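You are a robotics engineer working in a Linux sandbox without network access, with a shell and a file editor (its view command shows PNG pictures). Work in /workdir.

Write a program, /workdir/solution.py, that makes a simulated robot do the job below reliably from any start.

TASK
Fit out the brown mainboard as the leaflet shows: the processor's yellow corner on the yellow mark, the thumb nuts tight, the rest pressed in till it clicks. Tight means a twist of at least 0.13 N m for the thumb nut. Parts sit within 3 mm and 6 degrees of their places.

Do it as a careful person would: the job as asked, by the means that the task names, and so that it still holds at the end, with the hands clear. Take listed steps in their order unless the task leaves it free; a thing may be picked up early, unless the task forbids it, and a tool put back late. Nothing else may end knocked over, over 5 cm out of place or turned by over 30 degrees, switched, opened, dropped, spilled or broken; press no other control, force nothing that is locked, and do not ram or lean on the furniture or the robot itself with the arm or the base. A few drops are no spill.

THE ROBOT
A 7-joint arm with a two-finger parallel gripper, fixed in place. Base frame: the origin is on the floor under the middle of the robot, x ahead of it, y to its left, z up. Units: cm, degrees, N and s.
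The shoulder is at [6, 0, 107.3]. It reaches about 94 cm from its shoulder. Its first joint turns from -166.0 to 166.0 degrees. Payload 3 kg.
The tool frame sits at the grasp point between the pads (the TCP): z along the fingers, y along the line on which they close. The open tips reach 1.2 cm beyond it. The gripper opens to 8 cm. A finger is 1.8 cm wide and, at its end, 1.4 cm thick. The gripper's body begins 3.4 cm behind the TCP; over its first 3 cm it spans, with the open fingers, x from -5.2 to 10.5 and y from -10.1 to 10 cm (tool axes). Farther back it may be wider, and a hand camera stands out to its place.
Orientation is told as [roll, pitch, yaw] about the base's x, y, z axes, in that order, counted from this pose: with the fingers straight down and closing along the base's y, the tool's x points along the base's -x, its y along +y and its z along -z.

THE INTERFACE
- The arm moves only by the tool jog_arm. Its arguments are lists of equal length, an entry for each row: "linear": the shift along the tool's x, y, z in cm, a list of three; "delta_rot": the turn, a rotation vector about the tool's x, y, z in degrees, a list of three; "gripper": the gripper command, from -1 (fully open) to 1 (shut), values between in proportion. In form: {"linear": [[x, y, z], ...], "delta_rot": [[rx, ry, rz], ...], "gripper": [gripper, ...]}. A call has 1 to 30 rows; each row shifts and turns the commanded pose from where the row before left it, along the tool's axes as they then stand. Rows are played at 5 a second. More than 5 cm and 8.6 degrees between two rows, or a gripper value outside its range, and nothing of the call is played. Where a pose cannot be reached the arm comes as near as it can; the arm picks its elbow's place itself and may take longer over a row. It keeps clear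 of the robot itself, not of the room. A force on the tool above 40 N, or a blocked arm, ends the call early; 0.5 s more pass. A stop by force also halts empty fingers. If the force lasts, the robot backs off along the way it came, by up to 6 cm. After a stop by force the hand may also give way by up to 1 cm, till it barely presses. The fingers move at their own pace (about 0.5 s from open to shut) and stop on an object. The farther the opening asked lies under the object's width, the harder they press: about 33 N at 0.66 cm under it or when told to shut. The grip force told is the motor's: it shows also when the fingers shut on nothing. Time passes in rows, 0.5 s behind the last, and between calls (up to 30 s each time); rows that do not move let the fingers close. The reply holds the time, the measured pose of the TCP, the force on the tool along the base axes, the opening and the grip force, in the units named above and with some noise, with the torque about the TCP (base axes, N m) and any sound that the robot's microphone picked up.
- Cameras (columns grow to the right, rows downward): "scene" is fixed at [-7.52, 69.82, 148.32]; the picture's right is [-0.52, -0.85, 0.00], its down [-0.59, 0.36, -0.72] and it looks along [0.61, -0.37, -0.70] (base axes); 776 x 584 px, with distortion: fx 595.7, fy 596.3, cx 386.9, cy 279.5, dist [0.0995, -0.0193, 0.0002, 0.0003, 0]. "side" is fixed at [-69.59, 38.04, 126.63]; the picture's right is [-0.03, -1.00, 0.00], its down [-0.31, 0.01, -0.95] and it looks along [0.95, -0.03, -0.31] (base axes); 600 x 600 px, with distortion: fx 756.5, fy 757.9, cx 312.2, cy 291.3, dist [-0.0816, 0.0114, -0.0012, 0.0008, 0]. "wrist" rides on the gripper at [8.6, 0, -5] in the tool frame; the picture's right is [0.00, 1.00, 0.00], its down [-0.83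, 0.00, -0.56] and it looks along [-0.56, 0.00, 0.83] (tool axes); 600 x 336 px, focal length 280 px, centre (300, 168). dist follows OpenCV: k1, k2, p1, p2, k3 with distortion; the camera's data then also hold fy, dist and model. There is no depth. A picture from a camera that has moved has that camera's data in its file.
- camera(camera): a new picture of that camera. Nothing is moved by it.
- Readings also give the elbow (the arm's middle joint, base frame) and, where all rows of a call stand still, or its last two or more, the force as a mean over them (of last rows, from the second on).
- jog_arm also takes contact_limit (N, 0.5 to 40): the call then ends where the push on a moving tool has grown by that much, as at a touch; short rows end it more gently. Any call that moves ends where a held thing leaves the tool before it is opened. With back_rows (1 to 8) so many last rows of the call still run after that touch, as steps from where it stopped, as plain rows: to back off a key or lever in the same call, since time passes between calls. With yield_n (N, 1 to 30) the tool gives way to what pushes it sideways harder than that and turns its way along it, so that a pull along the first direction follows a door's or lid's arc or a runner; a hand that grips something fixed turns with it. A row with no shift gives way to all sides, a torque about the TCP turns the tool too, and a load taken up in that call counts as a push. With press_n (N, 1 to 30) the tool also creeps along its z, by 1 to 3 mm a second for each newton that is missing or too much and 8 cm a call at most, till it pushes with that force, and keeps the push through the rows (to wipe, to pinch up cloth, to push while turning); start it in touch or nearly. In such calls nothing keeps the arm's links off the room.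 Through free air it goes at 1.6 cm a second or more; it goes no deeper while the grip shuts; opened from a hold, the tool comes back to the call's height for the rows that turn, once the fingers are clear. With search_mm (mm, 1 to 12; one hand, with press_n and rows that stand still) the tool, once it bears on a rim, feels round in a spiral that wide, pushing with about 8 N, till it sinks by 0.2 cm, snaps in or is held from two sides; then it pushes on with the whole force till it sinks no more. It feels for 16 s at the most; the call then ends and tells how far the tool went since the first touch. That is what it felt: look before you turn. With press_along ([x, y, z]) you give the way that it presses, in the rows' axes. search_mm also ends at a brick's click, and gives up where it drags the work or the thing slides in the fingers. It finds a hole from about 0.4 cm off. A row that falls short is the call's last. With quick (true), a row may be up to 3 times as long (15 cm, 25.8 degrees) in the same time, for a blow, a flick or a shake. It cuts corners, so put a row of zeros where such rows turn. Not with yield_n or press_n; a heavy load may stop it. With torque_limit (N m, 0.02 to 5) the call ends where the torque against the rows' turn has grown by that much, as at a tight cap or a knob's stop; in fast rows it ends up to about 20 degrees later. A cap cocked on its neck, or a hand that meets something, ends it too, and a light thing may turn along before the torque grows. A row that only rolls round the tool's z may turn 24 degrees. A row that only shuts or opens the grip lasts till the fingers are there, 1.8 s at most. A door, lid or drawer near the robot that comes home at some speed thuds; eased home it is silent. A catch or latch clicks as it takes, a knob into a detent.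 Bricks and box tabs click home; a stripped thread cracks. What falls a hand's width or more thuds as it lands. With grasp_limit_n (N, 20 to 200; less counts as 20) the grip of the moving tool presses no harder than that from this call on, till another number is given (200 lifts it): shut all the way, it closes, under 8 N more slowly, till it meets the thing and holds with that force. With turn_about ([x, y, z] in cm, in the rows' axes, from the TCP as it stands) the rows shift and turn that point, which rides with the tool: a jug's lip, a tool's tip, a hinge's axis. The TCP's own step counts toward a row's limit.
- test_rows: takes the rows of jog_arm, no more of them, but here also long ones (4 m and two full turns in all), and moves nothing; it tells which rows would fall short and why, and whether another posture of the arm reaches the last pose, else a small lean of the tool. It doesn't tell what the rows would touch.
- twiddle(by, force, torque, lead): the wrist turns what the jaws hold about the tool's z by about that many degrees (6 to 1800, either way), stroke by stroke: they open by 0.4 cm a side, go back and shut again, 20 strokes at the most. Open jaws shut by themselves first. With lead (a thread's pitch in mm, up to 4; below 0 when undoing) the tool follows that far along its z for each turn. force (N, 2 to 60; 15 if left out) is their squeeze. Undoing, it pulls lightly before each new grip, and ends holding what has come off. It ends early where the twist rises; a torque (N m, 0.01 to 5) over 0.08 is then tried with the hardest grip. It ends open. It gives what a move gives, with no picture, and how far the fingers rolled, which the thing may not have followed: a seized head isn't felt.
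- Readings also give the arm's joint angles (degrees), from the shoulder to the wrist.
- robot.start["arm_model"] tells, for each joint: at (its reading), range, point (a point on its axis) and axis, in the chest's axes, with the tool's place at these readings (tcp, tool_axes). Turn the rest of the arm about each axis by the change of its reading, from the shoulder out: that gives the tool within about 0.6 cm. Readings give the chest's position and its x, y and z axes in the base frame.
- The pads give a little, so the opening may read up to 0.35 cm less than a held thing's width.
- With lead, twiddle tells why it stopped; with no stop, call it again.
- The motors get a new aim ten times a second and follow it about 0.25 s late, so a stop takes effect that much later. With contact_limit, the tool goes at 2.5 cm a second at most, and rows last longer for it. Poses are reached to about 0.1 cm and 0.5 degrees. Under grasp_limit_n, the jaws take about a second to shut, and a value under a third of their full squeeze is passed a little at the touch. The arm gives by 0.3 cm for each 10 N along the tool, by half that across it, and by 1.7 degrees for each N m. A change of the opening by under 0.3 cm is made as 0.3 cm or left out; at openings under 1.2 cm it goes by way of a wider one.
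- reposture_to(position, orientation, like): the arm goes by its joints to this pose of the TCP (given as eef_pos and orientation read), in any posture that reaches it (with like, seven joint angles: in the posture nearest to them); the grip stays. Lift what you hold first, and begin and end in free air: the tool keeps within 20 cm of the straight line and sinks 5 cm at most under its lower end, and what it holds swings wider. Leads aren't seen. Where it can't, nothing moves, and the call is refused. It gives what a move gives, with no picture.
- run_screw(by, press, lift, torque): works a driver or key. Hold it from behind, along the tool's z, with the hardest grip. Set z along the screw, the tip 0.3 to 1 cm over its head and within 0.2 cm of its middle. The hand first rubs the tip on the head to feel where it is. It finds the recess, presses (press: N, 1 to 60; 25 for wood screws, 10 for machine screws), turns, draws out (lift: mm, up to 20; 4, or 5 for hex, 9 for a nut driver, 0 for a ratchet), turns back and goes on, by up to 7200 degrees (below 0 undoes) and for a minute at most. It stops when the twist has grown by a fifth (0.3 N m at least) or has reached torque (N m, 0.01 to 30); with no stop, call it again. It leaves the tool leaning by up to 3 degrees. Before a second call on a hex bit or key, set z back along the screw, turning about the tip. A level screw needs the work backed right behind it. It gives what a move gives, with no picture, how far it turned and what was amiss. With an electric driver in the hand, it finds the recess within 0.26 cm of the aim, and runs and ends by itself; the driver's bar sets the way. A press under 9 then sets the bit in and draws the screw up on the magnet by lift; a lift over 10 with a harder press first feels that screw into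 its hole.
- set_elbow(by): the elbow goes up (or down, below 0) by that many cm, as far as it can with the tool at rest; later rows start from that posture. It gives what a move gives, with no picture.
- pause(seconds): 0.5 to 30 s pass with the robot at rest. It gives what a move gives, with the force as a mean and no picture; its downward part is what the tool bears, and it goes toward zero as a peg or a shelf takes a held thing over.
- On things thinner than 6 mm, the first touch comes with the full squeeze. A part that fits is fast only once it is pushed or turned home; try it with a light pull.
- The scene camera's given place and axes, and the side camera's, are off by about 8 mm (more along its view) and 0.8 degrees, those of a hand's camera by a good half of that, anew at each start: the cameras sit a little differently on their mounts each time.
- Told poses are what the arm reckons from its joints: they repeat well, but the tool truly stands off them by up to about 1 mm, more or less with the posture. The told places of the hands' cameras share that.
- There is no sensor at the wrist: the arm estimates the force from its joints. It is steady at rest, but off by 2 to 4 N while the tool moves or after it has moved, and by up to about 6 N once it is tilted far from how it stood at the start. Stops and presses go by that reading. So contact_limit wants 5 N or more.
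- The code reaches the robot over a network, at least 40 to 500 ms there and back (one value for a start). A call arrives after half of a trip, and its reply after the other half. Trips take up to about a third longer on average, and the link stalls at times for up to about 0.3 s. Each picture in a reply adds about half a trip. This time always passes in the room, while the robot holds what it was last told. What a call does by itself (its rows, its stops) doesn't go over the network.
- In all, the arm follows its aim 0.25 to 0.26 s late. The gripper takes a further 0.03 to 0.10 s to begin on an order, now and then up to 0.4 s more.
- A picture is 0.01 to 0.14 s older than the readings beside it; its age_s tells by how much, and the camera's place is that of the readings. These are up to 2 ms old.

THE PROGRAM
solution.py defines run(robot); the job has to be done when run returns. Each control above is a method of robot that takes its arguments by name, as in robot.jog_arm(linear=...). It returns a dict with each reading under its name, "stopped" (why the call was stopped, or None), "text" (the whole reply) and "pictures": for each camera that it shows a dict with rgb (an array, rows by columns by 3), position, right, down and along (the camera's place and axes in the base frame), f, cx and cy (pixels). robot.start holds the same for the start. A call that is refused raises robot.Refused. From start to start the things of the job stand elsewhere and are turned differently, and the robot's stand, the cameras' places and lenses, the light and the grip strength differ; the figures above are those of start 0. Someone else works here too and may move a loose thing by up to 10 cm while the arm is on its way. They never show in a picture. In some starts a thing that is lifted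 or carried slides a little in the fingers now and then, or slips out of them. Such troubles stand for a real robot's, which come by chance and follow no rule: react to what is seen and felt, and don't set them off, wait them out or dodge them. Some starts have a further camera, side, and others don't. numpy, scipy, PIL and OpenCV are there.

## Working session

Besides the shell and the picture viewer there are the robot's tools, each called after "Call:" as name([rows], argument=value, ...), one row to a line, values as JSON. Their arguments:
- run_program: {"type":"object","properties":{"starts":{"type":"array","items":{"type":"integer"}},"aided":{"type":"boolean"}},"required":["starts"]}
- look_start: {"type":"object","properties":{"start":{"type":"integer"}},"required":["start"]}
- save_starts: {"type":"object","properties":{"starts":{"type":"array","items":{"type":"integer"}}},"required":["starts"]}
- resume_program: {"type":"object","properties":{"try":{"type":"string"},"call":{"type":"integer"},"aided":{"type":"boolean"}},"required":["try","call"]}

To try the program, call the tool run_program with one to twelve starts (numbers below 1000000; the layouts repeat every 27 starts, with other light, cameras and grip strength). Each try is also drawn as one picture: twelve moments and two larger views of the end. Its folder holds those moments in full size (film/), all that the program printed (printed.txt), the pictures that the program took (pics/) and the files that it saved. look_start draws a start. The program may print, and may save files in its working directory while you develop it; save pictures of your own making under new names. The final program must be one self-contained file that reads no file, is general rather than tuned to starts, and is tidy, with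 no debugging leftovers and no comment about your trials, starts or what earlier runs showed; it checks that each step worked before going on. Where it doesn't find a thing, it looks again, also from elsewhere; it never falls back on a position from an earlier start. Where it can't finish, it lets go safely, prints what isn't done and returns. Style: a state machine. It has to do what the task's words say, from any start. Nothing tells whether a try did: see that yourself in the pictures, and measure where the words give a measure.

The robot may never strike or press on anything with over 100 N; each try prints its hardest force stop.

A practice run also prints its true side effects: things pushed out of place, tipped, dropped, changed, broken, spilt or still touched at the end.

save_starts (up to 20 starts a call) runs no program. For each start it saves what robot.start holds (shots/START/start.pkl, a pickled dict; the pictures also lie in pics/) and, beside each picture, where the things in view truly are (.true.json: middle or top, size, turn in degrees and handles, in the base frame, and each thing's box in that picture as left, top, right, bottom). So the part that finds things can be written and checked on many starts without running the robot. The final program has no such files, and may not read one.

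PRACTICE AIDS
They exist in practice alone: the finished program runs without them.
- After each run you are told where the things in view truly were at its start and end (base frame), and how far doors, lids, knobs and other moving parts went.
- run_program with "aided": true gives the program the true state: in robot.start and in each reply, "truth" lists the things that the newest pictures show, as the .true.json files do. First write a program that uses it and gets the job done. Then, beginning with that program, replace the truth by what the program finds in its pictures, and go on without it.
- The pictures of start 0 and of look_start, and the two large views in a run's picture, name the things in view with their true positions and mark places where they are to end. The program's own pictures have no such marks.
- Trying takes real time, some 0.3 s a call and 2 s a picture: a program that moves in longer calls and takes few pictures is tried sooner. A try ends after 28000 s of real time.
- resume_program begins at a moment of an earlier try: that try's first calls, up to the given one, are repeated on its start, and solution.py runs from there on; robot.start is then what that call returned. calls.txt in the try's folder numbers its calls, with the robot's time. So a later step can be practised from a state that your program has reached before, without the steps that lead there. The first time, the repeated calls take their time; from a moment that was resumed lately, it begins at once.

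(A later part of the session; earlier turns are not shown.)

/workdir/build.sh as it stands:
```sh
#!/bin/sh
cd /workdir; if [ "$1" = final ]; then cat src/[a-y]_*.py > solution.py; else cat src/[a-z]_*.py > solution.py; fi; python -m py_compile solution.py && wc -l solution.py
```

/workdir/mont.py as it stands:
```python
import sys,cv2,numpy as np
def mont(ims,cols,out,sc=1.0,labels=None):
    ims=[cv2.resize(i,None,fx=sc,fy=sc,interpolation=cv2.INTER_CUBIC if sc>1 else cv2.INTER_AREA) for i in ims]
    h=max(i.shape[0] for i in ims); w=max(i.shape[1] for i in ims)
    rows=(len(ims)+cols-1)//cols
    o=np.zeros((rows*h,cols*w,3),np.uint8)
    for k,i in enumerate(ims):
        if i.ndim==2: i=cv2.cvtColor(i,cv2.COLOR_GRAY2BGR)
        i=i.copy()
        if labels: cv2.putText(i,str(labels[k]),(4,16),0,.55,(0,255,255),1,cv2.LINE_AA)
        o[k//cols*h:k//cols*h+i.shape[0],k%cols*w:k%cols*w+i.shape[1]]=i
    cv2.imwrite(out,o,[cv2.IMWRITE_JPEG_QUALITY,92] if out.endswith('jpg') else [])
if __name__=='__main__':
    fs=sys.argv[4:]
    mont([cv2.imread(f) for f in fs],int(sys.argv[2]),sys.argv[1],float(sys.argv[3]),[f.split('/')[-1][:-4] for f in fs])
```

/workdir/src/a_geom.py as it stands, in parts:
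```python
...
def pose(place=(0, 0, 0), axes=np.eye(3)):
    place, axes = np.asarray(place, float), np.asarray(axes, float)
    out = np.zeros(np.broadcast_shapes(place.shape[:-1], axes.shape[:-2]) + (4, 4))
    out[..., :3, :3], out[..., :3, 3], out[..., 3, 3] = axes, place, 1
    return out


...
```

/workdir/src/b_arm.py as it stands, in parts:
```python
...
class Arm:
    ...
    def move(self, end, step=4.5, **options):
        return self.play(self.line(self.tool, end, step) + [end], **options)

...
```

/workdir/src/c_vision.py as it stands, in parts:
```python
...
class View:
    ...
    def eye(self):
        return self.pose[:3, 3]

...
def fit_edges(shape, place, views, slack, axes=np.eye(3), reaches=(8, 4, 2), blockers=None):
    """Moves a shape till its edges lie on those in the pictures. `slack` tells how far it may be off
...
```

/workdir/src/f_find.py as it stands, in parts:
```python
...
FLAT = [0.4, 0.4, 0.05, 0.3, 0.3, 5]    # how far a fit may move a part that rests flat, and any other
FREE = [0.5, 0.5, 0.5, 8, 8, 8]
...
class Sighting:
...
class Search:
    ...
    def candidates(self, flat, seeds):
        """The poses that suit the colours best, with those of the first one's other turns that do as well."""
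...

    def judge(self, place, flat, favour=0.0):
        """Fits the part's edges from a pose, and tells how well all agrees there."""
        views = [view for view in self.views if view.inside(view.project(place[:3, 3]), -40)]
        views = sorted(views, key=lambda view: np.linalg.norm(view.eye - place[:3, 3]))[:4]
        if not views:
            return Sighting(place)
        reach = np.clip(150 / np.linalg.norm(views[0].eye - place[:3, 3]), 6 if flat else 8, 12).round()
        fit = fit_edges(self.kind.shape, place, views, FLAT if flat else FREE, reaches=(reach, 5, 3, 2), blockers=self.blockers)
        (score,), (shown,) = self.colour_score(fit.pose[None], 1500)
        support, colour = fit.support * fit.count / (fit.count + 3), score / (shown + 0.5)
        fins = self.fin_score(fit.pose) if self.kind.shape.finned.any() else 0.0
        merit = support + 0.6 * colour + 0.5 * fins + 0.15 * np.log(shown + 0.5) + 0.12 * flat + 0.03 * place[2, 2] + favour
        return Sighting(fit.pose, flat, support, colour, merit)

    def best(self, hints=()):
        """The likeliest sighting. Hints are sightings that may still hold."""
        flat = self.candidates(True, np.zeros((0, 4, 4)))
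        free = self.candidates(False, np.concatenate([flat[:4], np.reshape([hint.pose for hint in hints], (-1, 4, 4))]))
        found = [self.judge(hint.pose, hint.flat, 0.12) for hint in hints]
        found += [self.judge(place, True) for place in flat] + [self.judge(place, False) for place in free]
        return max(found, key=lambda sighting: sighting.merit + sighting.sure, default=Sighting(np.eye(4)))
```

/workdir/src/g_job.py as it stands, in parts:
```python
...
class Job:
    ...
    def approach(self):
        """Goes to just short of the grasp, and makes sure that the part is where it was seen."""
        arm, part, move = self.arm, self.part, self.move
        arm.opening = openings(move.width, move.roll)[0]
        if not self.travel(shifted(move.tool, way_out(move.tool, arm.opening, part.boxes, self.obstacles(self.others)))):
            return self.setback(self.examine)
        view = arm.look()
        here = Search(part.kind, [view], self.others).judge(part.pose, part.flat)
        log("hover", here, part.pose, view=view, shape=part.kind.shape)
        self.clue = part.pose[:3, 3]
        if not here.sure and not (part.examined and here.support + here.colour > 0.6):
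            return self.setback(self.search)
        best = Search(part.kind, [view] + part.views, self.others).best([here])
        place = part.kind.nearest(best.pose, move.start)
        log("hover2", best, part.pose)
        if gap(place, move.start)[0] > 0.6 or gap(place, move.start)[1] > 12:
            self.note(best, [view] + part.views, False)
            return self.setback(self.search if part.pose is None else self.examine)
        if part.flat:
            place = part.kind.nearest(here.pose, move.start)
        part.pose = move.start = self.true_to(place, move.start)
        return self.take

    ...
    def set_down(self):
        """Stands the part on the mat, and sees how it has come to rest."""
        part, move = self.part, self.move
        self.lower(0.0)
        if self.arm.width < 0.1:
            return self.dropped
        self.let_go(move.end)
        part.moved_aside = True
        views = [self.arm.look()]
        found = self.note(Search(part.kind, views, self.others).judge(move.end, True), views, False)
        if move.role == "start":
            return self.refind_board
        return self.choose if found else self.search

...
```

```bash
cd /workdir; grep -n "cell" /tmp/fake3/log.txt | head -8; grep -A14 -m1 "approach coin" /tmp/fake3/log.txt | cut -c1-220; ls /tmp/fake3/*.jpg | wc -l
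```

```text
20:27 t46 #15 sight [sup 0.63 col 0.75 m 1.53 flat  at [-22.9 -10.   -0.6] up [0. 0. 1.]] coin cell
66:74 t116  plan coin cell cost 2.7 roll 0 w 0.3 at [-0.81  0.   -1.4 ] lean 15 yaw 89 -> seat [-4.4 -7.8  1. ] lean 15 yaw 90
67:74 t116  == approach coin cell
70:76 t121  == take coin cell
73:82 t127  == search coin cell
74:89 t142 #28 sight [sup 0.73 col 0.68 m 1.65 flat  at [-22.9 -10.   -0.6] up [ 0. -0.  1.]] coin cell
75:93 t148 #29 sight [sup 0.79 col 0.65 m 1.76 flat  at [-22.9  -9.9  -0.6] up [ 0. -0.  1.]] coin cell
76:93 t148  == choose coin cell
74 t116  == approach coin cell
76 t121 #27 hover [sup 0.61 col 0.42 m 1.02 flat  at [-23.3  -9.7  -0.6] up [0. 0. 1.]] d [-0.34  0.28  0.  ]r[ 0.  -0.   1.3]
76 t121  hover2 [sup 0.60 col 0.65 m 1.45 flat  at [-22.6  -9.6  -0.6] up [0. 0. 1.]] d [0.31 0.33 0.  ]r[ 0.  -0.  -0.3]
76 t121  == take coin cell
80 t125  shut 0.00 0.32 [0. 0. 0.] [-0.01  0.   -0.  ]r[ 0. -0. -0.]
81 t126  missed [-0.01  0.   -0.  ]r[ 0. -0. -0.] [0. 0. 0.]
82 t127  == search coin cell
89 t142 #28 sight [sup 0.73 col 0.68 m 1.65 flat  at [-22.9 -10.   -0.6] up [ 0. -0.  1.]] coin cell
93 t148 #29 sight [sup 0.79 col 0.65 m 1.76 flat  at [-22.9  -9.9  -0.6] up [ 0. -0.  1.]] coin cell
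93 t148  == choose coin cell
93 t148  plan coin cell cost 2.6 roll 0 w 0.3 at [-0.81  0.   -1.4 ] lean 15 yaw 90 -> seat [-4.4 -7.8  1. ] lean 15 yaw 90
93 t148  == approach coin cell
95 t149 #30 hover [sup 0.58 col 0.42 m 0.99 flat  at [-23.3  -9.7  -0.6] up [0. 0. 1.]] d [-0.35  0.28  0.  ]r[0. 0. 1.]
95 t149  hover2 [sup 0.50 col 0.56 m 1.42 flat  at [-22.9  -9.6  -0.6] up [-0.  0.  1.]] d [-0.01  0.3  -0.01]r[ 0.   0.  -0.1]
95 t149  == take coin cell
48
```

```bash
cd /workdir; python - <<'EOF'
s=open('src/f_find.py').read()
s=s.replace("def judge(self, place, flat, favour=0.0):","def judge(self, place, flat, reaches):")
s=s.replace('''        reach = np.clip(150 / np.linalg.norm(views[0].eye - place[:3, 3]), 6 if flat else 8, 12).round()
        fit = fit_edges(self.kind.shape, place, views, FLAT if flat else FREE, reaches=(reach, 5, 3, 2), blockers=self.blockers)''','''        fit = fit_edges(self.kind.shape, place, views, FLAT if flat else FREE, reaches=reaches, blockers=self.blockers)''')
s=s.replace(" + 0.03 * place[2, 2] + favour"," + 0.03 * place[2, 2]")
a=s.index("    def best(")
s=s[:a]+'''    def confirm(self, place, flat):
        """The best sighting at about a pose."""
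        return max((self.judge(place, flat, reaches) for reaches in ((3, 2, 2), (6, 3, 2), (12, 6, 3, 2))),
                   key=lambda sighting: sighting.merit)

    def best(self, hints=()):
        """The likeliest sighting. Hints are sightings that may still hold."""
        flat = self.candidates(True, np.zeros((0, 4, 4)))
        free = self.candidates(False, np.concatenate([flat[:4], np.reshape([hint.pose for hint in hints], (-1, 4, 4))]))
        found = [self.confirm(hint.pose, hint.flat) for hint in hints]
        for sighting in found:
            sighting.merit += 0.12
        found += [self.judge(place, True, (6, 3, 2)) for place in flat]
        found += [self.judge(place, False, (8, 5, 3, 2)) for place in free]
        return max(found, key=lambda sighting: sighting.merit + sighting.sure, default=Sighting(np.eye(4)))
'''
open('src/f_find.py','w').write(s)
s=open('src/g_job.py').read()
s=s.replace(".judge(part.pose, part.flat)",".confirm(part.pose, part.flat)").replace(".judge(move.end, True)",".confirm(move.end, True)")
open('src/g_job.py','w').write(s)
EOF
./build.sh; export OMP_NUM_THREADS=1; (timeout 570 python fake.py 3 > /tmp/a.txt 2>&1 & timeout 570 python fake.py 22 drop=square move=cooler slide=drive jam=memory mute=fan > /tmp/b.txt 2>&1; wait); cat /tmp/a.txt /tmp/b.txt; tail -3 /tmp/fake3/log.txt /tmp/fake22/log.txt | cut -c1-200
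```

```text
1984 solution.py
Not done: coin cell, blue drive, finned cooler, thumb nut, thumb nut, thumb nut, thumb nut, orange fan, memory stick, memory stick, graphics card, network card
real 104 setbacks [('coin cell', 8)]
3 clock 330 unseated ['orange fan', 'memory stick', 'memory stick', 'blue drive', 'finned cooler', 'graphics card', 'network card', 'thumb nut', 'thumb nut', 'thumb nut', 'thumb nut', 'coin cell'] unused []
FAKE dropped [-32.7    4.79  -0.89]
FAKE slid
Not done: coin cell, finned cooler, thumb nut, thumb nut, thumb nut, thumb nut, orange fan, memory stick, memory stick, graphics card, network card
real 123 setbacks [('square heat sink', 1), ('coin cell', 8), ('blue drive', 1)]
22 clock 378 unseated ['orange fan', 'memory stick', 'memory stick', 'finned cooler', 'graphics card', 'network card', 'thumb nut', 'thumb nut', 'thumb nut', 'thumb nut', 'coin cell'] unused [['move', 'cooler'], ['jam', 'memory'], ['mute', 'fan']]tail: option used in invalid context -- 3
```

```bash
cd /workdir; grep -A6 -m1 "approach coin" /tmp/fake3/log.txt | cut -c1-220;  grep -A6 -m1 "approach coin" /tmp/fake22/log.txt | cut -c1-220; python mont.py view/m.jpg 3 1 /tmp/fake3/o027.jpg /tmp/fake3/o028.jpg /tmp/fake3/o029.jpg
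```

```text
74 t116  == approach coin cell
76 t121 #27 hover [sup 0.55 col 0.42 m 0.97 flat  at [-23.3  -9.7  -0.6] up [-0.  0.  1.]] d [-0.34  0.28  0.  ]r[ 0.  -0.   0.3]
76 t121  hover2 [sup 0.56 col 0.68 m 1.44 flat  at [-22.6  -9.7  -0.6] up [ 0. -0.  1.]] d [ 0.28  0.29 -0.  ]r[-0.  -0.  -0.4]
76 t121  == take coin cell
80 t125  shut 0.00 0.32 [0. 0. 0.] [-0. -0.  0.]r[-0. -0.  0.]
81 t126  missed [-0. -0.  0.]r[-0. -0.  0.] [0. 0. 0.]
82 t127  == search coin cell
131 t192  == approach coin cell
133 t194 #37 hover [sup 0.59 col 0.43 m 1.02 flat  at [-23.   -9.7  -0.6] up [-0.  0.  1.]] d [ 0.12  0.32 -0.  ]r[0.  0.  0.7]
133 t194  hover2 [sup 0.45 col 0.61 m 1.30 flat UNSURE at [-23.1  -9.7  -0.6] up [-0.  0.  1.]] d [ 0.08  0.32 -0.02]r[0.  0.  0.4]
133 t194  == take coin cell
137 t198  shut 0.00 0.32 [0. 0. 0.] [-0.   -0.01  0.  ]r[ 0. -0.  0.]
138 t199  missed [-0.   -0.01  0.  ]r[ 0. -0.  0.] [0. 0. 0.]
139 t201  == search coin cell
```

View /workdir/view/m.jpg

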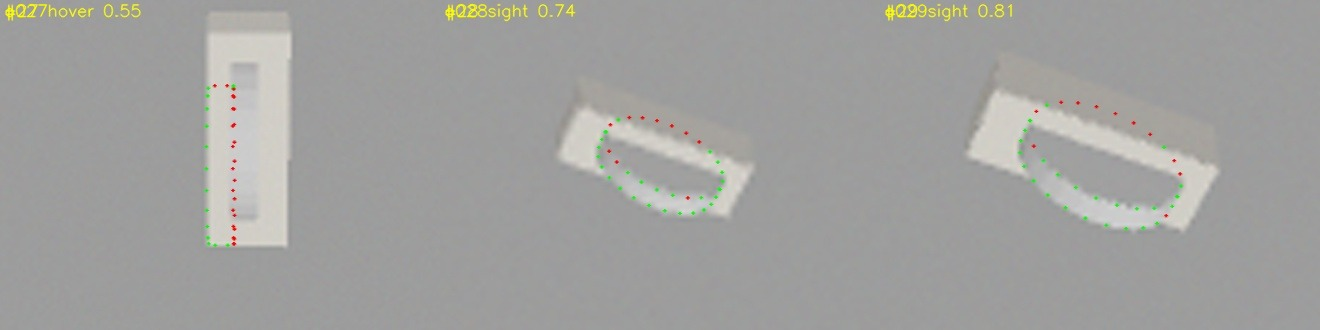

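```bash
cd /workdir && ls && wc -l src/*.py && cat build.sh && cat src/a_geom.py src/b_arm.py
```

```text
__pycache__
ba.py
ba5.npy
board1.pkl
build.sh
cal.pkl
dev.py
e1.py
e2.py
e3.py
e4.py
fake.py
found0.pkl
found1.pkl
found12.pkl
found13.pkl
found17.pkl
found18.pkl
found2.pkl
found22.pkl
found24.pkl
found26.pkl
found3.pkl
found7.pkl
frames.pkl
frames2.pkl
frames3.pkl
hand.py
meas.py
models0.py
mont.py
par.sh
pics
runs
shots
sift_cal.py
solution.py
src
start0
sv.py
t1.py
t10.py
t11.py
t12.py
t13.py
t14.py
t15.py
t16.py
t17.py
t18.py
t19.py
t2.py
t20.py
t21.py
t22.py
t23.py
t3.py
t4.py
t5.py
t6.py
t7.py
t8.py
t9.py
tab.py
view
xlib.py
   136 src/a_geom.py
   187 src/b_arm.py
   293 src/c_vision.py
   225 src/d_things.py
   344 src/e_plan.py
   207 src/f_find.py
   523 src/g_job.py
    69 src/z_dev.py
  1984 total
#!/bin/sh
cd /workdir; if [ "$1" = final ]; then cat src/[a-y]_*.py > solution.py; else cat src/[a-z]_*.py > solution.py; fi; python -m py_compile solution.py && wc -l solution.py
"""Fit out the mainboard as its leaflet shows.

Lengths are in cm and angles in degrees. A pose is a 4 x 4 matrix. Unless said otherwise, places are
in the board's frame: origin in the middle of the board's top face, y towards its ports, z up.
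"""
import dataclasses
import functools
import itertools
import re
from dataclasses import dataclass, field

import cv2
import numpy as np
from scipy.spatial import ConvexHull
from scipy.spatial.transform import Rotation

cv2.setNumThreads(1)
RANDOM = np.random.default_rng(0)

# ---------------------------------------------------------------------------------------------
# Geometry
# ---------------------------------------------------------------------------------------------

X, Y, Z = np.eye(3)
DOWN = np.diag([-1.0, 1.0, -1.0])       # the tool's axes at orientation [0, 0, 0]


def unit(v):
    return v / np.maximum(np.linalg.norm(v, axis=-1, keepdims=True), 1e-9)


def turn(vector):
    """The rotation matrix (or matrices) of a rotation vector in degrees."""
    return Rotation.from_rotvec(np.asarray(vector, float), degrees=True).as_matrix()


def rotvec(matrix):
    return Rotation.from_matrix(matrix).as_rotvec(degrees=True)


def pose(place=(0, 0, 0), axes=np.eye(3)):
    place, axes = np.asarray(place, float), np.asarray(axes, float)
    out = np.zeros(np.broadcast_shapes(place.shape[:-1], axes.shape[:-2]) + (4, 4))
    out[..., :3, :3], out[..., :3, 3], out[..., 3, 3] = axes, place, 1
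    return out


def inverse(t):
    return np.linalg.inv(t)


def apply(t, points):
    return np.asarray(points, float) @ t[:3, :3].T + t[:3, 3]


def shifted(t, by):
    return pose(t[..., :3, 3] + by, t[..., :3, :3])


def angle_between(a, b):
    return np.degrees(np.arccos(np.clip(np.sum(unit(a) * unit(b), axis=-1), -1, 1)))


def gap(a, b):
    """The distance and the angle between two poses."""
    return np.linalg.norm(a[:3, 3] - b[:3, 3]), np.linalg.norm(rotvec(a[:3, :3].T @ b[:3, :3]))


def swing(a, b):
    """The shortest turn that takes direction a to direction b, as a rotation vector."""
    return unit(np.cross(a, b)) * angle_between(a, b)[..., None]


def heading(v):
    return np.degrees(np.arctan2(v[..., 1], v[..., 0]))


def tool_axes(yaw, tilt=0.0):
    """Fingers down and the camera on the -y side, tilted so as to raise the camera, then turned."""
    return turn(Z * (yaw + 90)) @ turn(Y * tilt) @ DOWN


@dataclass
class Boxes:
    """A set of oriented boxes: their poses and half sizes."""
    poses: np.ndarray
    halves: np.ndarray

    @staticmethod
    def of(spans):
        """From rows of (x0, x1, y0, y1, z0, z1)."""
        spans = np.array(spans, float).reshape(-1, 3, 2)
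        return Boxes(pose(spans.mean(2)), np.abs(spans[..., 1] - spans[..., 0]) / 2)

    def at(self, t):
        """The boxes moved by one pose, or by each of several."""
        moved = (t.reshape(-1, 1, 4, 4) @ self.poses).reshape(-1, 4, 4)
        return Boxes(moved, np.tile(self.halves, (len(moved) // max(len(self.halves), 1), 1)))

    def __add__(self, other):
        return Boxes(np.concatenate([self.poses, other.poses]), np.concatenate([self.halves, other.halves]))

    def corners(self):
        signs = np.array(list(itertools.product((-1, 1), repeat=3)))
        local = self.halves[:, None] * signs
        return (local @ self.poses[:, :3, :3].transpose(0, 2, 1) + self.poses[:, None, :3, 3]).reshape(-1, 3)

    def grown(self, by):
        return Boxes(self.poses, np.maximum(self.halves + by, 1e-3))

    def cast(self, origin, rays):
        """For each ray, how many of its lengths away it first meets a box."""
        axes = self.poses[:, :3, :3]
        start = ((origin - self.poses[:, None, :3, 3]) @ axes).astype(np.float32)
        slope = (rays.reshape(-1, 3) @ axes + 1e-9).astype(np.float32)
        middle, half = -start / slope, self.halves[:, None].astype(np.float32) / np.abs(slope)
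        near, far = (middle - half).max(2), (middle + half).min(2)
        return np.where((near < far) & (far > 0), near, np.inf).min(0, initial=np.inf).reshape(rays.shape[:-1])

    def room(self, other, most=3.0):
        """For each box, its distance to the other boxes by separating axes; below 0 they overlap."""
        out = np.full(len(self.halves), float(most))
        reach_a, reach_b = ((np.abs(b.poses[:, :3, :3]) @ b.halves[..., None])[..., 0] for b in (self, other))
        apart = np.abs(self.poses[:, None, :3, 3] - other.poses[None, :, :3, 3]) - reach_a[:, None] - reach_b
        i, j = np.nonzero(apart.max(2) < most)
        if len(i):
            a, b = (t[:, :3, :3].transpose(0, 2, 1) for t in (self.poses[i], other.poses[j]))
            crossed = np.cross(a[:, :, None], b[:, None]).reshape(-1, 9, 3)
            axes = unit(np.concatenate([a, b, crossed], 1))
            between = np.abs(axes @ (self.poses[i, :3, 3] - other.poses[j, :3, 3])[..., None])
            for rows, half in ((a, self.halves[i]), (b, other.halves[j])):
                between = between - np.abs(axes @ rows.transpose(0, 2, 1)) @ half[..., None]
            between = np.where(np.linalg.norm(axes, axis=2) > 0.99, between[..., 0], -np.inf)
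            np.minimum.at(out, i, between.max(1))
        return out


# ---------------------------------------------------------------------------------------------
# The arm
# ---------------------------------------------------------------------------------------------

CAMERA_MOUNT = pose([8.62, 0.0, -5.04], np.array([[0, 1, 0], [-0.8268, 0, -0.5626], [-0.5626, 0, 0.8268]]).T)
FULL_OPENING = 8.0
TIP = 1.2                               # how far the finger tips reach beyond the TCP
SIDE_GIVE, AXIAL_GIVE = 0.012, 0.022    # a little less than the arm gives for each newton


def finger_boxes(opening, widest=0.0):
    """The fingers at an opening, or all that they sweep between it and a wider one."""
    near, far = opening / 2, max(opening, widest) / 2
    return Boxes.of([(-w, w, side * (near + a), side * (far + b), z0, z1) for side in (1, -1)
                     for w, a, b, z0, z1 in ((0.9, 0, 1.4, -0.7, TIP), (1.0, 0.8, 2.0, -1.7, -0.7),
                                             (1.1, 1.2, 2.65, -3.4, -1.7))])


HAND_BOXES = Boxes.of([
    (-2.1, 2.1, -10.2, 10.2, -5.5, -3.4), (-2.7, 2.7, -10.2, 10.2, -10.5, -5.5),      # body
    (-5.25, -2.7, -2.5, 2.5, -8.0, -4.1), (2.7, 8.0, -0.7, 0.7, -9.8, -6.4),          # back block, stalk
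    (-4.5, 4.5, -9.0, 4.5, -15.0, -10.5), (-5.0, 5.0, -5.0, 5.0, -27.0, -15.0),       # flange, wrist
]) + Boxes.of([(-1.3, 1.3, -1.3, 1.3, -2.4, 0.0)]).at(CAMERA_MOUNT)


class Kinematics:
    """Inverse kinematics from the arm's model, for many poses at once (base frame)."""

    def __init__(self, start):
        model = start["arm_model"]
        chest = pose(start["chest position"], np.array(start["chest axes"]).T)
        self.at = np.array(model["at"], float)
        self.low, self.high = np.array(model["range"], float).T + [[5], [-5]]
        self.low[3] = 36.0              # straighter than this, the elbow gains no reach
        self.points = apply(chest, model["point"])
        self.axes = unit(np.array(model["axis"]) @ chest[:3, :3].T)
        self.tool = chest @ pose(model["tcp"], turn(rotvec(np.array(model["tool_axes"]).T)))
        self.shoulder = self.points[0]

    def forward(self, joints):
        """The tool's poses, and each joint's point and axis."""
        t = np.tile(np.eye(4), (len(joints), 1, 1))
        points, axes = [], []
        for k, (point, axis) in enumerate(zip(self.points, self.axes)):
            points.append(t[:, :3, :3] @ point + t[:, :3, 3])
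            axes.append(t[:, :3, :3] @ axis)
            r = turn((joints[:, k] - self.at[k])[:, None] * axis)
            t = t @ pose(point - r @ point, r)
        return t @ self.tool, np.stack(points, 1), np.stack(axes, 1)

    def solve(self, tools):
        """Joint angles with the elbow up, whether they reach the poses, and the joints' points."""
        azimuth = heading(tools[:, :3, 3] - self.shoulder)
        roll = (azimuth - split_axes(tools[:, :3, :3])[1] + 225) % 360 - 225
        joints = np.tile([0, 30.0, 0, 100, 0, 50, 0], (len(tools), 1))
        joints[:, 0], joints[:, 6] = azimuth, roll
        for step in range(22):
            reached, points, axes = self.forward(joints)
            error = np.c_[tools[:, :3, 3] - reached[:, :3, 3],
                          20 * np.radians(rotvec(tools[:, :3, :3] @ reached[:, :3, :3].transpose(0, 2, 1)))]
            jacobian = np.concatenate([np.cross(axes, reached[:, None, :3, 3] - points), 20 * axes], 2)
            jacobian = jacobian * np.array([1, 1, 0.5, 1, 1, 1, 1])[:, None]
            square = jacobian.transpose(0, 2, 1) @ jacobian + np.eye(6) * (20.0 if step < 4 else 0.5)
            change = np.degrees(jacobian @ np.linalg.solve(square, error[..., None]))[..., 0]
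            change *= [1, 1, 0.5, 1, 1, 1, 1] / np.maximum(1, np.abs(change).max(1, keepdims=True) / 25)
            joints = np.clip(joints + change, self.low, self.high)
        return joints, np.linalg.norm(error, axis=1) < 0.1, points


def split_axes(axes):
    """Tool axes as a lean from straight down (rotation vector) that follows a yaw."""
    lean = swing(np.broadcast_to(-Z, axes[..., 2].shape), axes[..., 2])
    upright = np.swapaxes(turn(lean), -1, -2) @ axes
    return lean, heading(-upright[..., 0])


class Arm:
    """Moves the tool to poses in the board's frame and keeps the latest readings. Every move is counted
    from the measured pose, so that it also makes up for what the move before it missed."""

    def __init__(self, robot):
        self.robot = robot
        self.kinematics = Kinematics(robot.start)
        self.frame = np.eye(4)          # the board's frame in the base frame
        self.mount = np.eye(4)          # the true wrist camera in the told one
        self.gains = np.ones(3)         # its white balance
        self.bias = np.zeros(3)         # what the TCP's reading lacks against the camera's
        self.opening = FULL_OPENING
        self.reply = robot.start
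        self.clicked = False            # a click has been heard since this was last cleared

    @property
    def tool(self):
        axes = Rotation.from_euler("xyz", self.reply["orientation"], degrees=True).as_matrix() @ DOWN
        return inverse(self.frame) @ pose(np.array(self.reply["eef_pos"]) + self.bias, axes)

    @property
    def shoulder(self):
        return apply(inverse(self.frame), self.kinematics.shoulder)

    @property
    def width(self):
        return self.reply["grip_width"]

    @property
    def force(self):
        return np.array(self.reply["contact_force"]) @ self.frame[:3, :3]

    def call(self, name, **arguments):
        """Returns why the call was stopped or refused, or None."""
        try:
            self.reply = getattr(self.robot, name)(**arguments)
        except self.robot.Refused as refusal:
            return f"refused: {refusal}"
        self.clicked |= bool(re.search("heard:.*(snap|click)", self.reply["text"]))
        return self.reply["stopped"]

    def solve(self, tools):
        joints, reached, points = self.kinematics.solve(self.frame @ tools.reshape(-1, 4, 4))
        return joints, reached, apply(inverse(self.frame), points)

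    def line(self, start, end, step=4.5, angle=8.0):
        """Poses from start to end, turning the way that the last joint's range allows."""
        ends = np.array([start, end])
        lean, yaw = split_axes(ends[:, :3, :3])
        if gap(start, end)[1] < 20 and np.linalg.norm((start - end)[:2, 3]) < 8:
            yaw[1] = yaw[0] + (yaw[1] - yaw[0] + 180) % 360 - 180
        else:
            azimuth = heading(ends[:, :3, 3] - self.shoulder)
            azimuth[1] = azimuth[0] + (azimuth[1] - azimuth[0] + 180) % 360 - 180
            rolls = self.solve(ends)[0][:, 6]
            if gap(start, self.tool)[1] < 1:
                rolls[0] = self.reply["joint angles"][6]
            yaw += 360 * np.round((azimuth - rolls - yaw) / 360)
        turned = 1.12 * np.hypot(np.linalg.norm(lean[1] - lean[0]), yaw[1] - yaw[0])
        count = max(1, int(np.ceil(max(gap(start, end)[0] / step, turned / angle) - 1e-6)))
        s = np.arange(1, count + 1)[:, None] / count
        axes = turn(lean[0] + s * (lean[1] - lean[0])) @ turn(Z * (yaw[0] + s * (yaw[1] - yaw[0]))) @ DOWN
        return list(pose(start[:3, 3] + s * (end[:3, 3] - start[:3, 3]), axes))

    def play(self, poses, openings=None, **options):
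        """Runs through the poses, one a row. Returns why the arm stopped early, or None."""
        poses = np.array([self.tool] + poses)
        steps = inverse(poses[:-1]) @ poses[1:]
        commands = np.clip(1 - 2 * np.array(openings or [self.opening] * len(steps)) / FULL_OPENING, -1, 1)
        for rows in np.split(np.arange(len(steps)), range(30, len(steps), 30)):
            stopped = self.call("jog_arm", linear=steps[rows, :3, 3].round(5).tolist(), gripper=commands[rows].tolist(),
                                delta_rot=rotvec(steps[rows, :3, :3]).round(4).tolist(), **options)
            if stopped:
                return stopped
        return None

    def move(self, end, step=4.5, **options):
        return self.play(self.line(self.tool, end, step) + [end], **options)

    def shift(self, by, step=4.5, **options):
        return self.move(shifted(self.tool, by), step, **options)

    def set_fingers(self, opening):
        self.opening = opening
        return self.play([self.tool] * 2)

    def push(self, most):
        """Presses straight down in small steps, giving way sideways, till a click comes or the force is spent."""
        for _ in range(16):
            force = self.force
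            if self.clicked or force[2] > most:
                break
            self.shift(np.r_[SIDE_GIVE * force[:2], -np.clip(0.02 * (most + 3 - force[2]), 0.08, 0.25)])

    def ease(self):
        """Takes the load off the tool, so that it doesn't spring when it lets go."""
        for _ in range(4):
            if np.linalg.norm(self.force) > 6:
                self.shift(self.force * [SIDE_GIVE, SIDE_GIVE, AXIAL_GIVE])

    def look(self):
        """The wrist camera's view. Its told place is finer than the TCP's reading, and sets that right."""
        data = self.robot.camera(camera="wrist")["pictures"]["wrist"]
        self.bias = (told_pose(data) @ inverse(CAMERA_MOUNT))[:3, 3] - self.reply["eef_pos"]
        camera = inverse(self.frame) @ told_pose(data) @ self.mount
        return View(data, camera, self.gains, finger_boxes(self.width).grown(0.1).at(self.tool))


def told_pose(data):
    return pose(data["position"], turn(rotvec(np.array([data["right"], data["down"], data["along"]]).T)))
```

```bash
cd /workdir && cat src/c_vision.py
```

```text
# ---------------------------------------------------------------------------------------------
# Shapes and pictures
# ---------------------------------------------------------------------------------------------

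# How the materials look once the grey mat is made neutral: red, green, blue.
COLOURS = {
    "black": (26, 26, 26), "brown": (50, 45, 42), "slate": (50, 51, 52), "metal": (115, 115, 115),
    "white": (150, 147, 140), "gold": (110, 86, 28), "orange": (120, 58, 22), "red": (100, 32, 29),
    "green": (36, 68, 42), "teal": (26, 62, 59), "blue": (44, 72, 110), "navy": (26, 30, 42),
}
NAMES = list(COLOURS)
UNKNOWN = -1


def shade(rgb):
    """Log brightness, and the log colour that is left without it."""
    logs = np.log(np.maximum(rgb, 0) + np.float32(8))
    light = logs.mean(-1)
    return light, logs - light[..., None]


LIGHTS, HUES = shade(np.array(list(COLOURS.values()), np.float32))
VIVID = np.linalg.norm(HUES, axis=1) > 0.33


def likeness(hue, colour):
    """From 0 to 1: how well log colours suit the materials with these numbers, whatever the light."""
    size = np.linalg.norm(HUES[colour], axis=-1)
    total = np.sum(hue * hue, -1)
    along = np.sum(hue * HUES[colour], -1) / np.maximum(size, 1e-3)
    across = np.maximum(total - along ** 2, 0) / (0.04 + 0.22 * np.maximum(along, 0)) ** 2
    vivid = np.clip((along + 0.02) / (0.05 + 0.2 * size ** 2) - 1, 0, 1) * np.exp(-across / 2)
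    return np.where(VIVID[colour], vivid, np.exp(-total / 0.1))


@dataclass
class Solid:
    """A convex body between two polygons. A "plain" one shows all its edges, a "finned" one (fins up,
    along y) only its outline, and a "vague" one none."""
    lower: np.ndarray
    upper: np.ndarray
    colour: str
    finish: str = "plain"

    def at(self, t):
        return Solid(apply(t, self.lower), apply(t, self.upper), self.colour, self.finish)


def prism(outline, z0, z1, *look):
    return Solid(*(np.c_[outline, np.full(len(outline), z)] for z in (z0, z1)), *look)


def block(x0, x1, y0, y1, z0, z1, *look):
    return prism([(x0, y0), (x1, y0), (x1, y1), (x0, y1)], z0, z1, *look)


def rod(x, y, radius, z0, z1, *look):
    angles = np.linspace(0, 2 * np.pi, 8 + 4 * int(radius / 0.25), endpoint=False)
    return prism(np.c_[x + radius * np.cos(angles), y + radius * np.sin(angles)], z0, z1, *look)


class Shape:
    """Coloured solids, with points along their edges."""

    def __init__(self, solids, spacing=0.2):
        self.solids, self.faces, self.firsts = solids, [], []
        normals, colours, finned, edges = [], [], [], []
        for solid in solids:
            low, up, first, n = solid.lower, solid.upper, len(self.faces), len(solid.lower)
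            faces = [np.array([low[k - 1], low[k], up[k], up[k - 1]]) for k in range(n)] + [low, up]
            for face in faces:
                normal = unit(np.cross(face[1] - face[0], face[2] - face[1]))
                normals.append(normal * np.sign(normal @ (face.mean(0) - (low + up).mean(0) / 2)))
            for k in range(n if solid.finish != "vague" else 0):
                edges += [(low[k - 1], low[k], first + k, first + n), (up[k - 1], up[k], first + k, first + n + 1),
                          (low[k], up[k], first + k, first + (k + 1) % n)]
            self.firsts.append(first)
            self.faces += faces
            colours += [NAMES.index(solid.colour)] * len(faces)
            finned += [solid.finish == "finned"] * len(faces)
        self.normals, self.colours, self.finned = np.array(normals), np.array(colours), np.array(finned)
        self.offsets = np.array([n @ face[0] for n, face in zip(self.normals, self.faces)])
        self.corners = np.concatenate(self.faces)
        a, b, *sides = (np.array(column) for column in zip(*edges))
        counts = np.maximum(1, np.round(np.linalg.norm(b - a, axis=1) / spacing)).astype(int)
        edge = np.repeat(np.arange(len(a)), counts)
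        share = np.concatenate([(np.arange(n) + 0.5) / n for n in counts])[:, None]
        points = a[edge] + share * (b - a)[edge]
        bare = ~self.contains(points, -0.01)
        self.points, self.tangents = points[bare], unit(b - a)[edge][bare]
        self.sides = np.array(sides).T[edge][bare]
        self.sharp = (np.prod(self.normals[self.sides], 1).sum(1) < 0.6) & ~self.finned[self.sides[:, 0]]

    def contains(self, points, margin=0.0):
        return (np.maximum.reduceat(points @ self.normals.T - self.offsets, self.firsts, 1) < margin).any(1)

    def patches(self):
        """Points spread evenly over the bare surface, the faces that they lie on, and the area of each."""
        triangles = [(k, face[0], face[i - 1], face[i]) for k, face in enumerate(self.faces) for i in range(2, len(face))]
        face, a, b, c = (np.array(column) for column in zip(*triangles))
        areas = np.cumsum(np.linalg.norm(np.cross(b - a, c - a), axis=1) / 2)
        count = 3000
        k = np.searchsorted(areas, RANDOM.random(count) * areas[-1])
        s, t = np.sort(RANDOM.random((2, count, 1)), 0)
        points = a[k] * s + b[k] * (t - s) + c[k] * (1 - t)
        bare = ~self.contains(points + 0.005 * self.normals[face[k]])
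        return points[bare], face[k][bare], areas[-1] / count

    def cast(self, origins, rays):
        """For each ray, how many of its lengths away it first meets the shape, and which face."""
        slope = (rays @ self.normals.T + 1e-9).astype(np.float32)
        t = (self.offsets - origins @ self.normals.T).astype(np.float32) / slope
        entering = np.where(slope < 0, t, -np.inf)
        near = np.maximum.reduceat(entering, self.firsts, 1)
        far = np.minimum.reduceat(np.where(slope > 0, t, np.inf), self.firsts, 1)
        first = np.where((near < far) & (near > 0), near, np.inf).min(1)
        return first, np.argmax(entering == first[:, None], 1)


class View:
    """A picture, white-balanced, with its camera's pose."""

    def __init__(self, data, camera, gains=(1, 1, 1), fingers=None):
        self.image = data["rgb"].astype(np.float32) * np.array(gains, np.float32)
        self.pose, self.fingers = camera, fingers
        self.focus = np.array([data["f"], data.get("fy", data["f"])])
        self.centre = np.array([data["cx"], data["cy"]]) - 0.5
        self.distortion = data.get("dist")
        self.size = np.array(self.image.shape[1::-1])

    @property
    def eye(self):
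        return self.pose[:3, 3]

    def project(self, points):
        local = (points - self.eye) @ self.pose[:3, :3]
        flat = local[..., :2] / np.maximum(local[..., 2:], 1e-3)
        if self.distortion is not None:
            square = np.minimum(np.sum(flat * flat, -1, keepdims=True), 1)
            flat = flat * (1 + self.distortion[0] * square + self.distortion[1] * square ** 2)
        return flat * self.focus + self.centre

    def rays(self, pixels):
        flat = (pixels - self.centre) / self.focus
        return np.concatenate([flat, np.ones_like(flat[..., :1])], -1) @ self.pose[:3, :3].T

    def on_level(self, pixels, height):
        rays = self.rays(pixels)
        return self.eye + rays * (height - self.eye[2]) / np.minimum(rays[..., 2:], -1e-3)

    def inside(self, pixels, border=3):
        return np.all((pixels >= border) & (pixels <= self.size - 1 - border), -1)

    def sample(self, pixels, image=None):
        """The picture's values at a two-dimensional array of pixels."""
        return cv2.remap(self.image if image is None else image, pixels.astype(np.float32), None,
                         cv2.INTER_LINEAR, borderMode=cv2.BORDER_REPLICATE)

    def covered(self, boxes):
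        """Which pixels these boxes cover."""
        mask = np.zeros(self.image.shape[:2], np.uint8)
        for corners in boxes.corners().reshape(-1, 8, 3):
            if ((corners - self.eye) @ self.pose[:3, 2]).max() > 0:
                outline = cv2.convexHull(np.clip(self.project(corners), -1e6, 1e6).round().astype(np.int32))
                cv2.fillConvexPoly(mask, outline, 1)
        return mask > 0

    def evidence(self):
        """For each pixel and material, from -1 to 1: how it speaks for that material and against the ground."""
        light, hue = shade(cv2.GaussianBlur(self.image, None, 0.7))
        level = np.exp(light) - 8
        ground = cv2.resize(cv2.medianBlur(np.clip(level[::4, ::4], 0, 255).astype(np.uint8), 41), tuple(self.size))
        grain = np.sqrt(cv2.GaussianBlur((light - cv2.GaussianBlur(light, None, 1.5)) ** 2, None, 2.0))
        tinted = np.clip((np.linalg.norm(hue, axis=2) - 0.22) / 0.2, 0, 1)
        dark = np.clip((52 - level) / 20, -1, 1)
        bright = np.clip((light - np.log(ground + 8.0) - 0.05) / 0.2, -0.15, 0.7) + np.clip(grain / 0.06 - 0.5, 0, 0.7)
        maps = []
        for k, name in enumerate(NAMES):
            if VIVID[k]:
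                unclear = np.clip((16 - level) / 8, 0, 1) + np.clip((level - 150) / 40, 0, 0.8)
                maps.append(np.maximum(2 * likeness(hue, k) - 1, unclear - 1))
            elif name == "navy":
                blue = np.clip((hue[..., 2] - hue[..., 0]) / 0.2, 0, 1)
                maps.append(np.minimum(dark + 0.5, 0.3 + 0.7 * blue) - 2 * tinted * (1 - blue))
            else:
                maps.append((np.minimum(bright, 1) if name in ("metal", "white") else 0.5 * dark) - 1.3 * tinted)
        return np.clip(np.dstack(maps), -1, 1).astype(np.float16)

    def clear(self, points):
        """Which points are in the picture and not behind a finger."""
        seen = self.inside(self.project(points))
        if self.fingers is not None:
            seen &= self.fingers.cast(self.eye, points - self.eye) > 1
        return seen


def level_grid(middle, half, step):
    """Points of a level square, as rows along y and columns along x."""
    line = np.arange(-half, half + step / 2, step)
    return np.dstack([*np.meshgrid(line, line), np.zeros((len(line),) * 2)]) + middle


def trace_edges(shape, place, view, reach, blockers=None):
    """The shape's edge points that a view shows, their normals in the picture, and the three likeliest
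    edges across each within `reach` pixels: their offsets and their scores."""
    eye = apply(inverse(place), view.eye)
    facing = (shape.normals @ eye > shape.offsets)[shape.sides]
    points = apply(place, shape.points)
    k = np.flatnonzero((facing[:, 0] != facing[:, 1]) | (facing[:, 0] & shape.sharp))
    k = k[view.clear(points[k])]
    if blockers is not None:
        k = k[blockers.cast(view.eye, points[k] - view.eye) > 0.995]
    k = k[shape.cast(eye, shape.points[k] - eye)[0] > 0.998]
    pixels = view.project(points[k])
    tangents = unit(view.project(points[k] + 0.05 * shape.tangents[k] @ place[:3, :3].T) - pixels)
    normals = tangents[:, ::-1] * [1, -1]
    beside = []
    for offset in (-2.0, -0.5, 0.5, 2.0):
        depth, face = shape.cast(eye, view.rays(pixels + offset * normals) @ place[:3, :3])
        beside.append((np.where(np.isfinite(depth), shape.colours[face], UNKNOWN), shape.normals[face]))
    (far_left, _), (left, left_normal), (right, right_normal), (far_right, _) = beside
    plain = (left == right) & ((left == UNKNOWN) | (np.sum(left_normal * right_normal, 1) > 0.8))
    keep = ~plain & (left == far_left) & (right == far_right)
    k, pixels, tangents, normals, left, right = (a[keep] for a in (k, pixels, tangents, normals, left, right))
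    if not len(k):
        return k, pixels, normals, np.zeros((0, 3)), np.zeros((0, 3))

    steps = np.arange(-reach - 2, reach + 2.1, 0.5)
    line = pixels[:, None] + steps[:, None] * normals[:, None]
    profile = sum(view.sample(line + along * tangents[:, None]) for along in (-1.2, 0, 1.2)) / 3
    slope = np.linalg.norm(profile[:, 4:-2] - profile[:, 2:-4], axis=2)
    before, here, after = slope[:, :-2], slope[:, 1:-1], slope[:, 2:]
    offsets = steps[4:-4] + 0.25 * (after - before) / np.maximum(2 * here - before - after, 1e-3)
    light, hue = shade(profile)
    rise = light[:, 7:-1] - light[:, 1:-7]
    contrast = np.sqrt(rise ** 2 + np.sum((hue[:, 7:-1] - hue[:, 1:-7]) ** 2, 2))
    scores = ((here >= before) & (here > after)) * contrast ** 2 / (contrast ** 2 + 0.15 ** 2)
    scores = scores * here / (here + 0.25 * here.max(1, keepdims=True) + 1e-3)
    for own, other, near, far in ((left, right, hue[:, :-8], hue[:, 8:]), (right, left, hue[:, 8:], hue[:, :-8])):
        known = (own != UNKNOWN)[:, None]
        scores *= np.where(known, 0.25 + 0.75 * likeness(near, own[:, None]), 1)
        scores *= np.where(known & (VIVID[own] & (own != other))[:, None], 1 - 0.8 * likeness(far, own[:, None]), 1)
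    expected = np.where((left != UNKNOWN) & (right != UNKNOWN), LIGHTS[right] - LIGHTS[left], 0)[:, None]
    scores *= np.where((np.abs(expected) > 0.7) & (expected * rise < 0), 0.1, 1)
    scores *= np.where(left == right, 0.5, 1)[:, None]
    best = np.argsort(-scores, 1)[:, :3]
    return k, pixels, normals, np.take_along_axis(offsets, best, 1), np.take_along_axis(scores, best, 1)


@dataclass
class Fit:
    pose: np.ndarray
    support: float                      # the share of the expected edge points that the pictures bear out
    count: int                          # how many were expected
    mount: np.ndarray                   # how the camera had to be moved on the hand


def fit_edges(shape, place, views, slack, axes=np.eye(3), reaches=(8, 4, 2), blockers=None):
    """Moves a shape till its edges lie on those in the pictures. `slack` tells how far it may be off
    along and about the given axes; six more numbers let the views' camera move on its mount too."""
    free = len(slack)
    total, mount, support, count = np.zeros(12), np.eye(4), 0.0, 0
    stiffness = np.diag(1 / np.maximum(slack, 1e-4) ** 2)
    for reach in reaches:
        rates, offsets, scores = [], [], []
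        for view in views:
            k, pixels, normals, found, score = trace_edges(shape, place, view, reach, blockers)
            points, moves = apply(place, shape.points[k]), []
            for rows, pivot in ((axes.T, place[:3, 3]), (-view.pose[:3, :3].T, view.eye))[:free // 6]:
                moves += [np.broadcast_to(a, points.shape) for a in rows]
                moves += [np.radians(np.cross(a, points - pivot)) for a in rows]
            rates.append(np.sum((view.project(points + 0.01 * np.array(moves)) - pixels) * normals, 2).T / 0.01)
            offsets.append(found)
            scores.append(score)
        rates, offsets, scores = (np.concatenate(a) for a in (rates, offsets, scores))
        change, count = np.zeros(12), len(rates)
        for spread in np.geomspace(0.6 * reach, max(0.2 * reach, 0.5), 12):
            weights = scores * np.exp(-0.5 * ((offsets - (rates @ change[:free])[:, None]) / spread) ** 2)
            support = float(np.minimum(weights.sum(1) / 0.25, 1).sum()) / max(count, 1)
            weights /= (weights.sum(1, keepdims=True) + 0.15) * (1 + spread) ** 2
            change[:free] = np.linalg.solve(rates.T @ (rates * weights.sum(1, keepdims=True)) + stiffness,
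                                            rates.T @ np.sum(weights * offsets, 1) - stiffness @ total[:free])
        total += change
        place = pose(place[:3, 3] + axes @ change[:3], turn(axes @ change[3:6]) @ place[:3, :3])
        nudge = pose(change[6:9], turn(change[9:]))
        mount = mount @ nudge
        for view in views:
            view.pose = view.pose @ nudge
    return Fit(place, support, count, mount)
```

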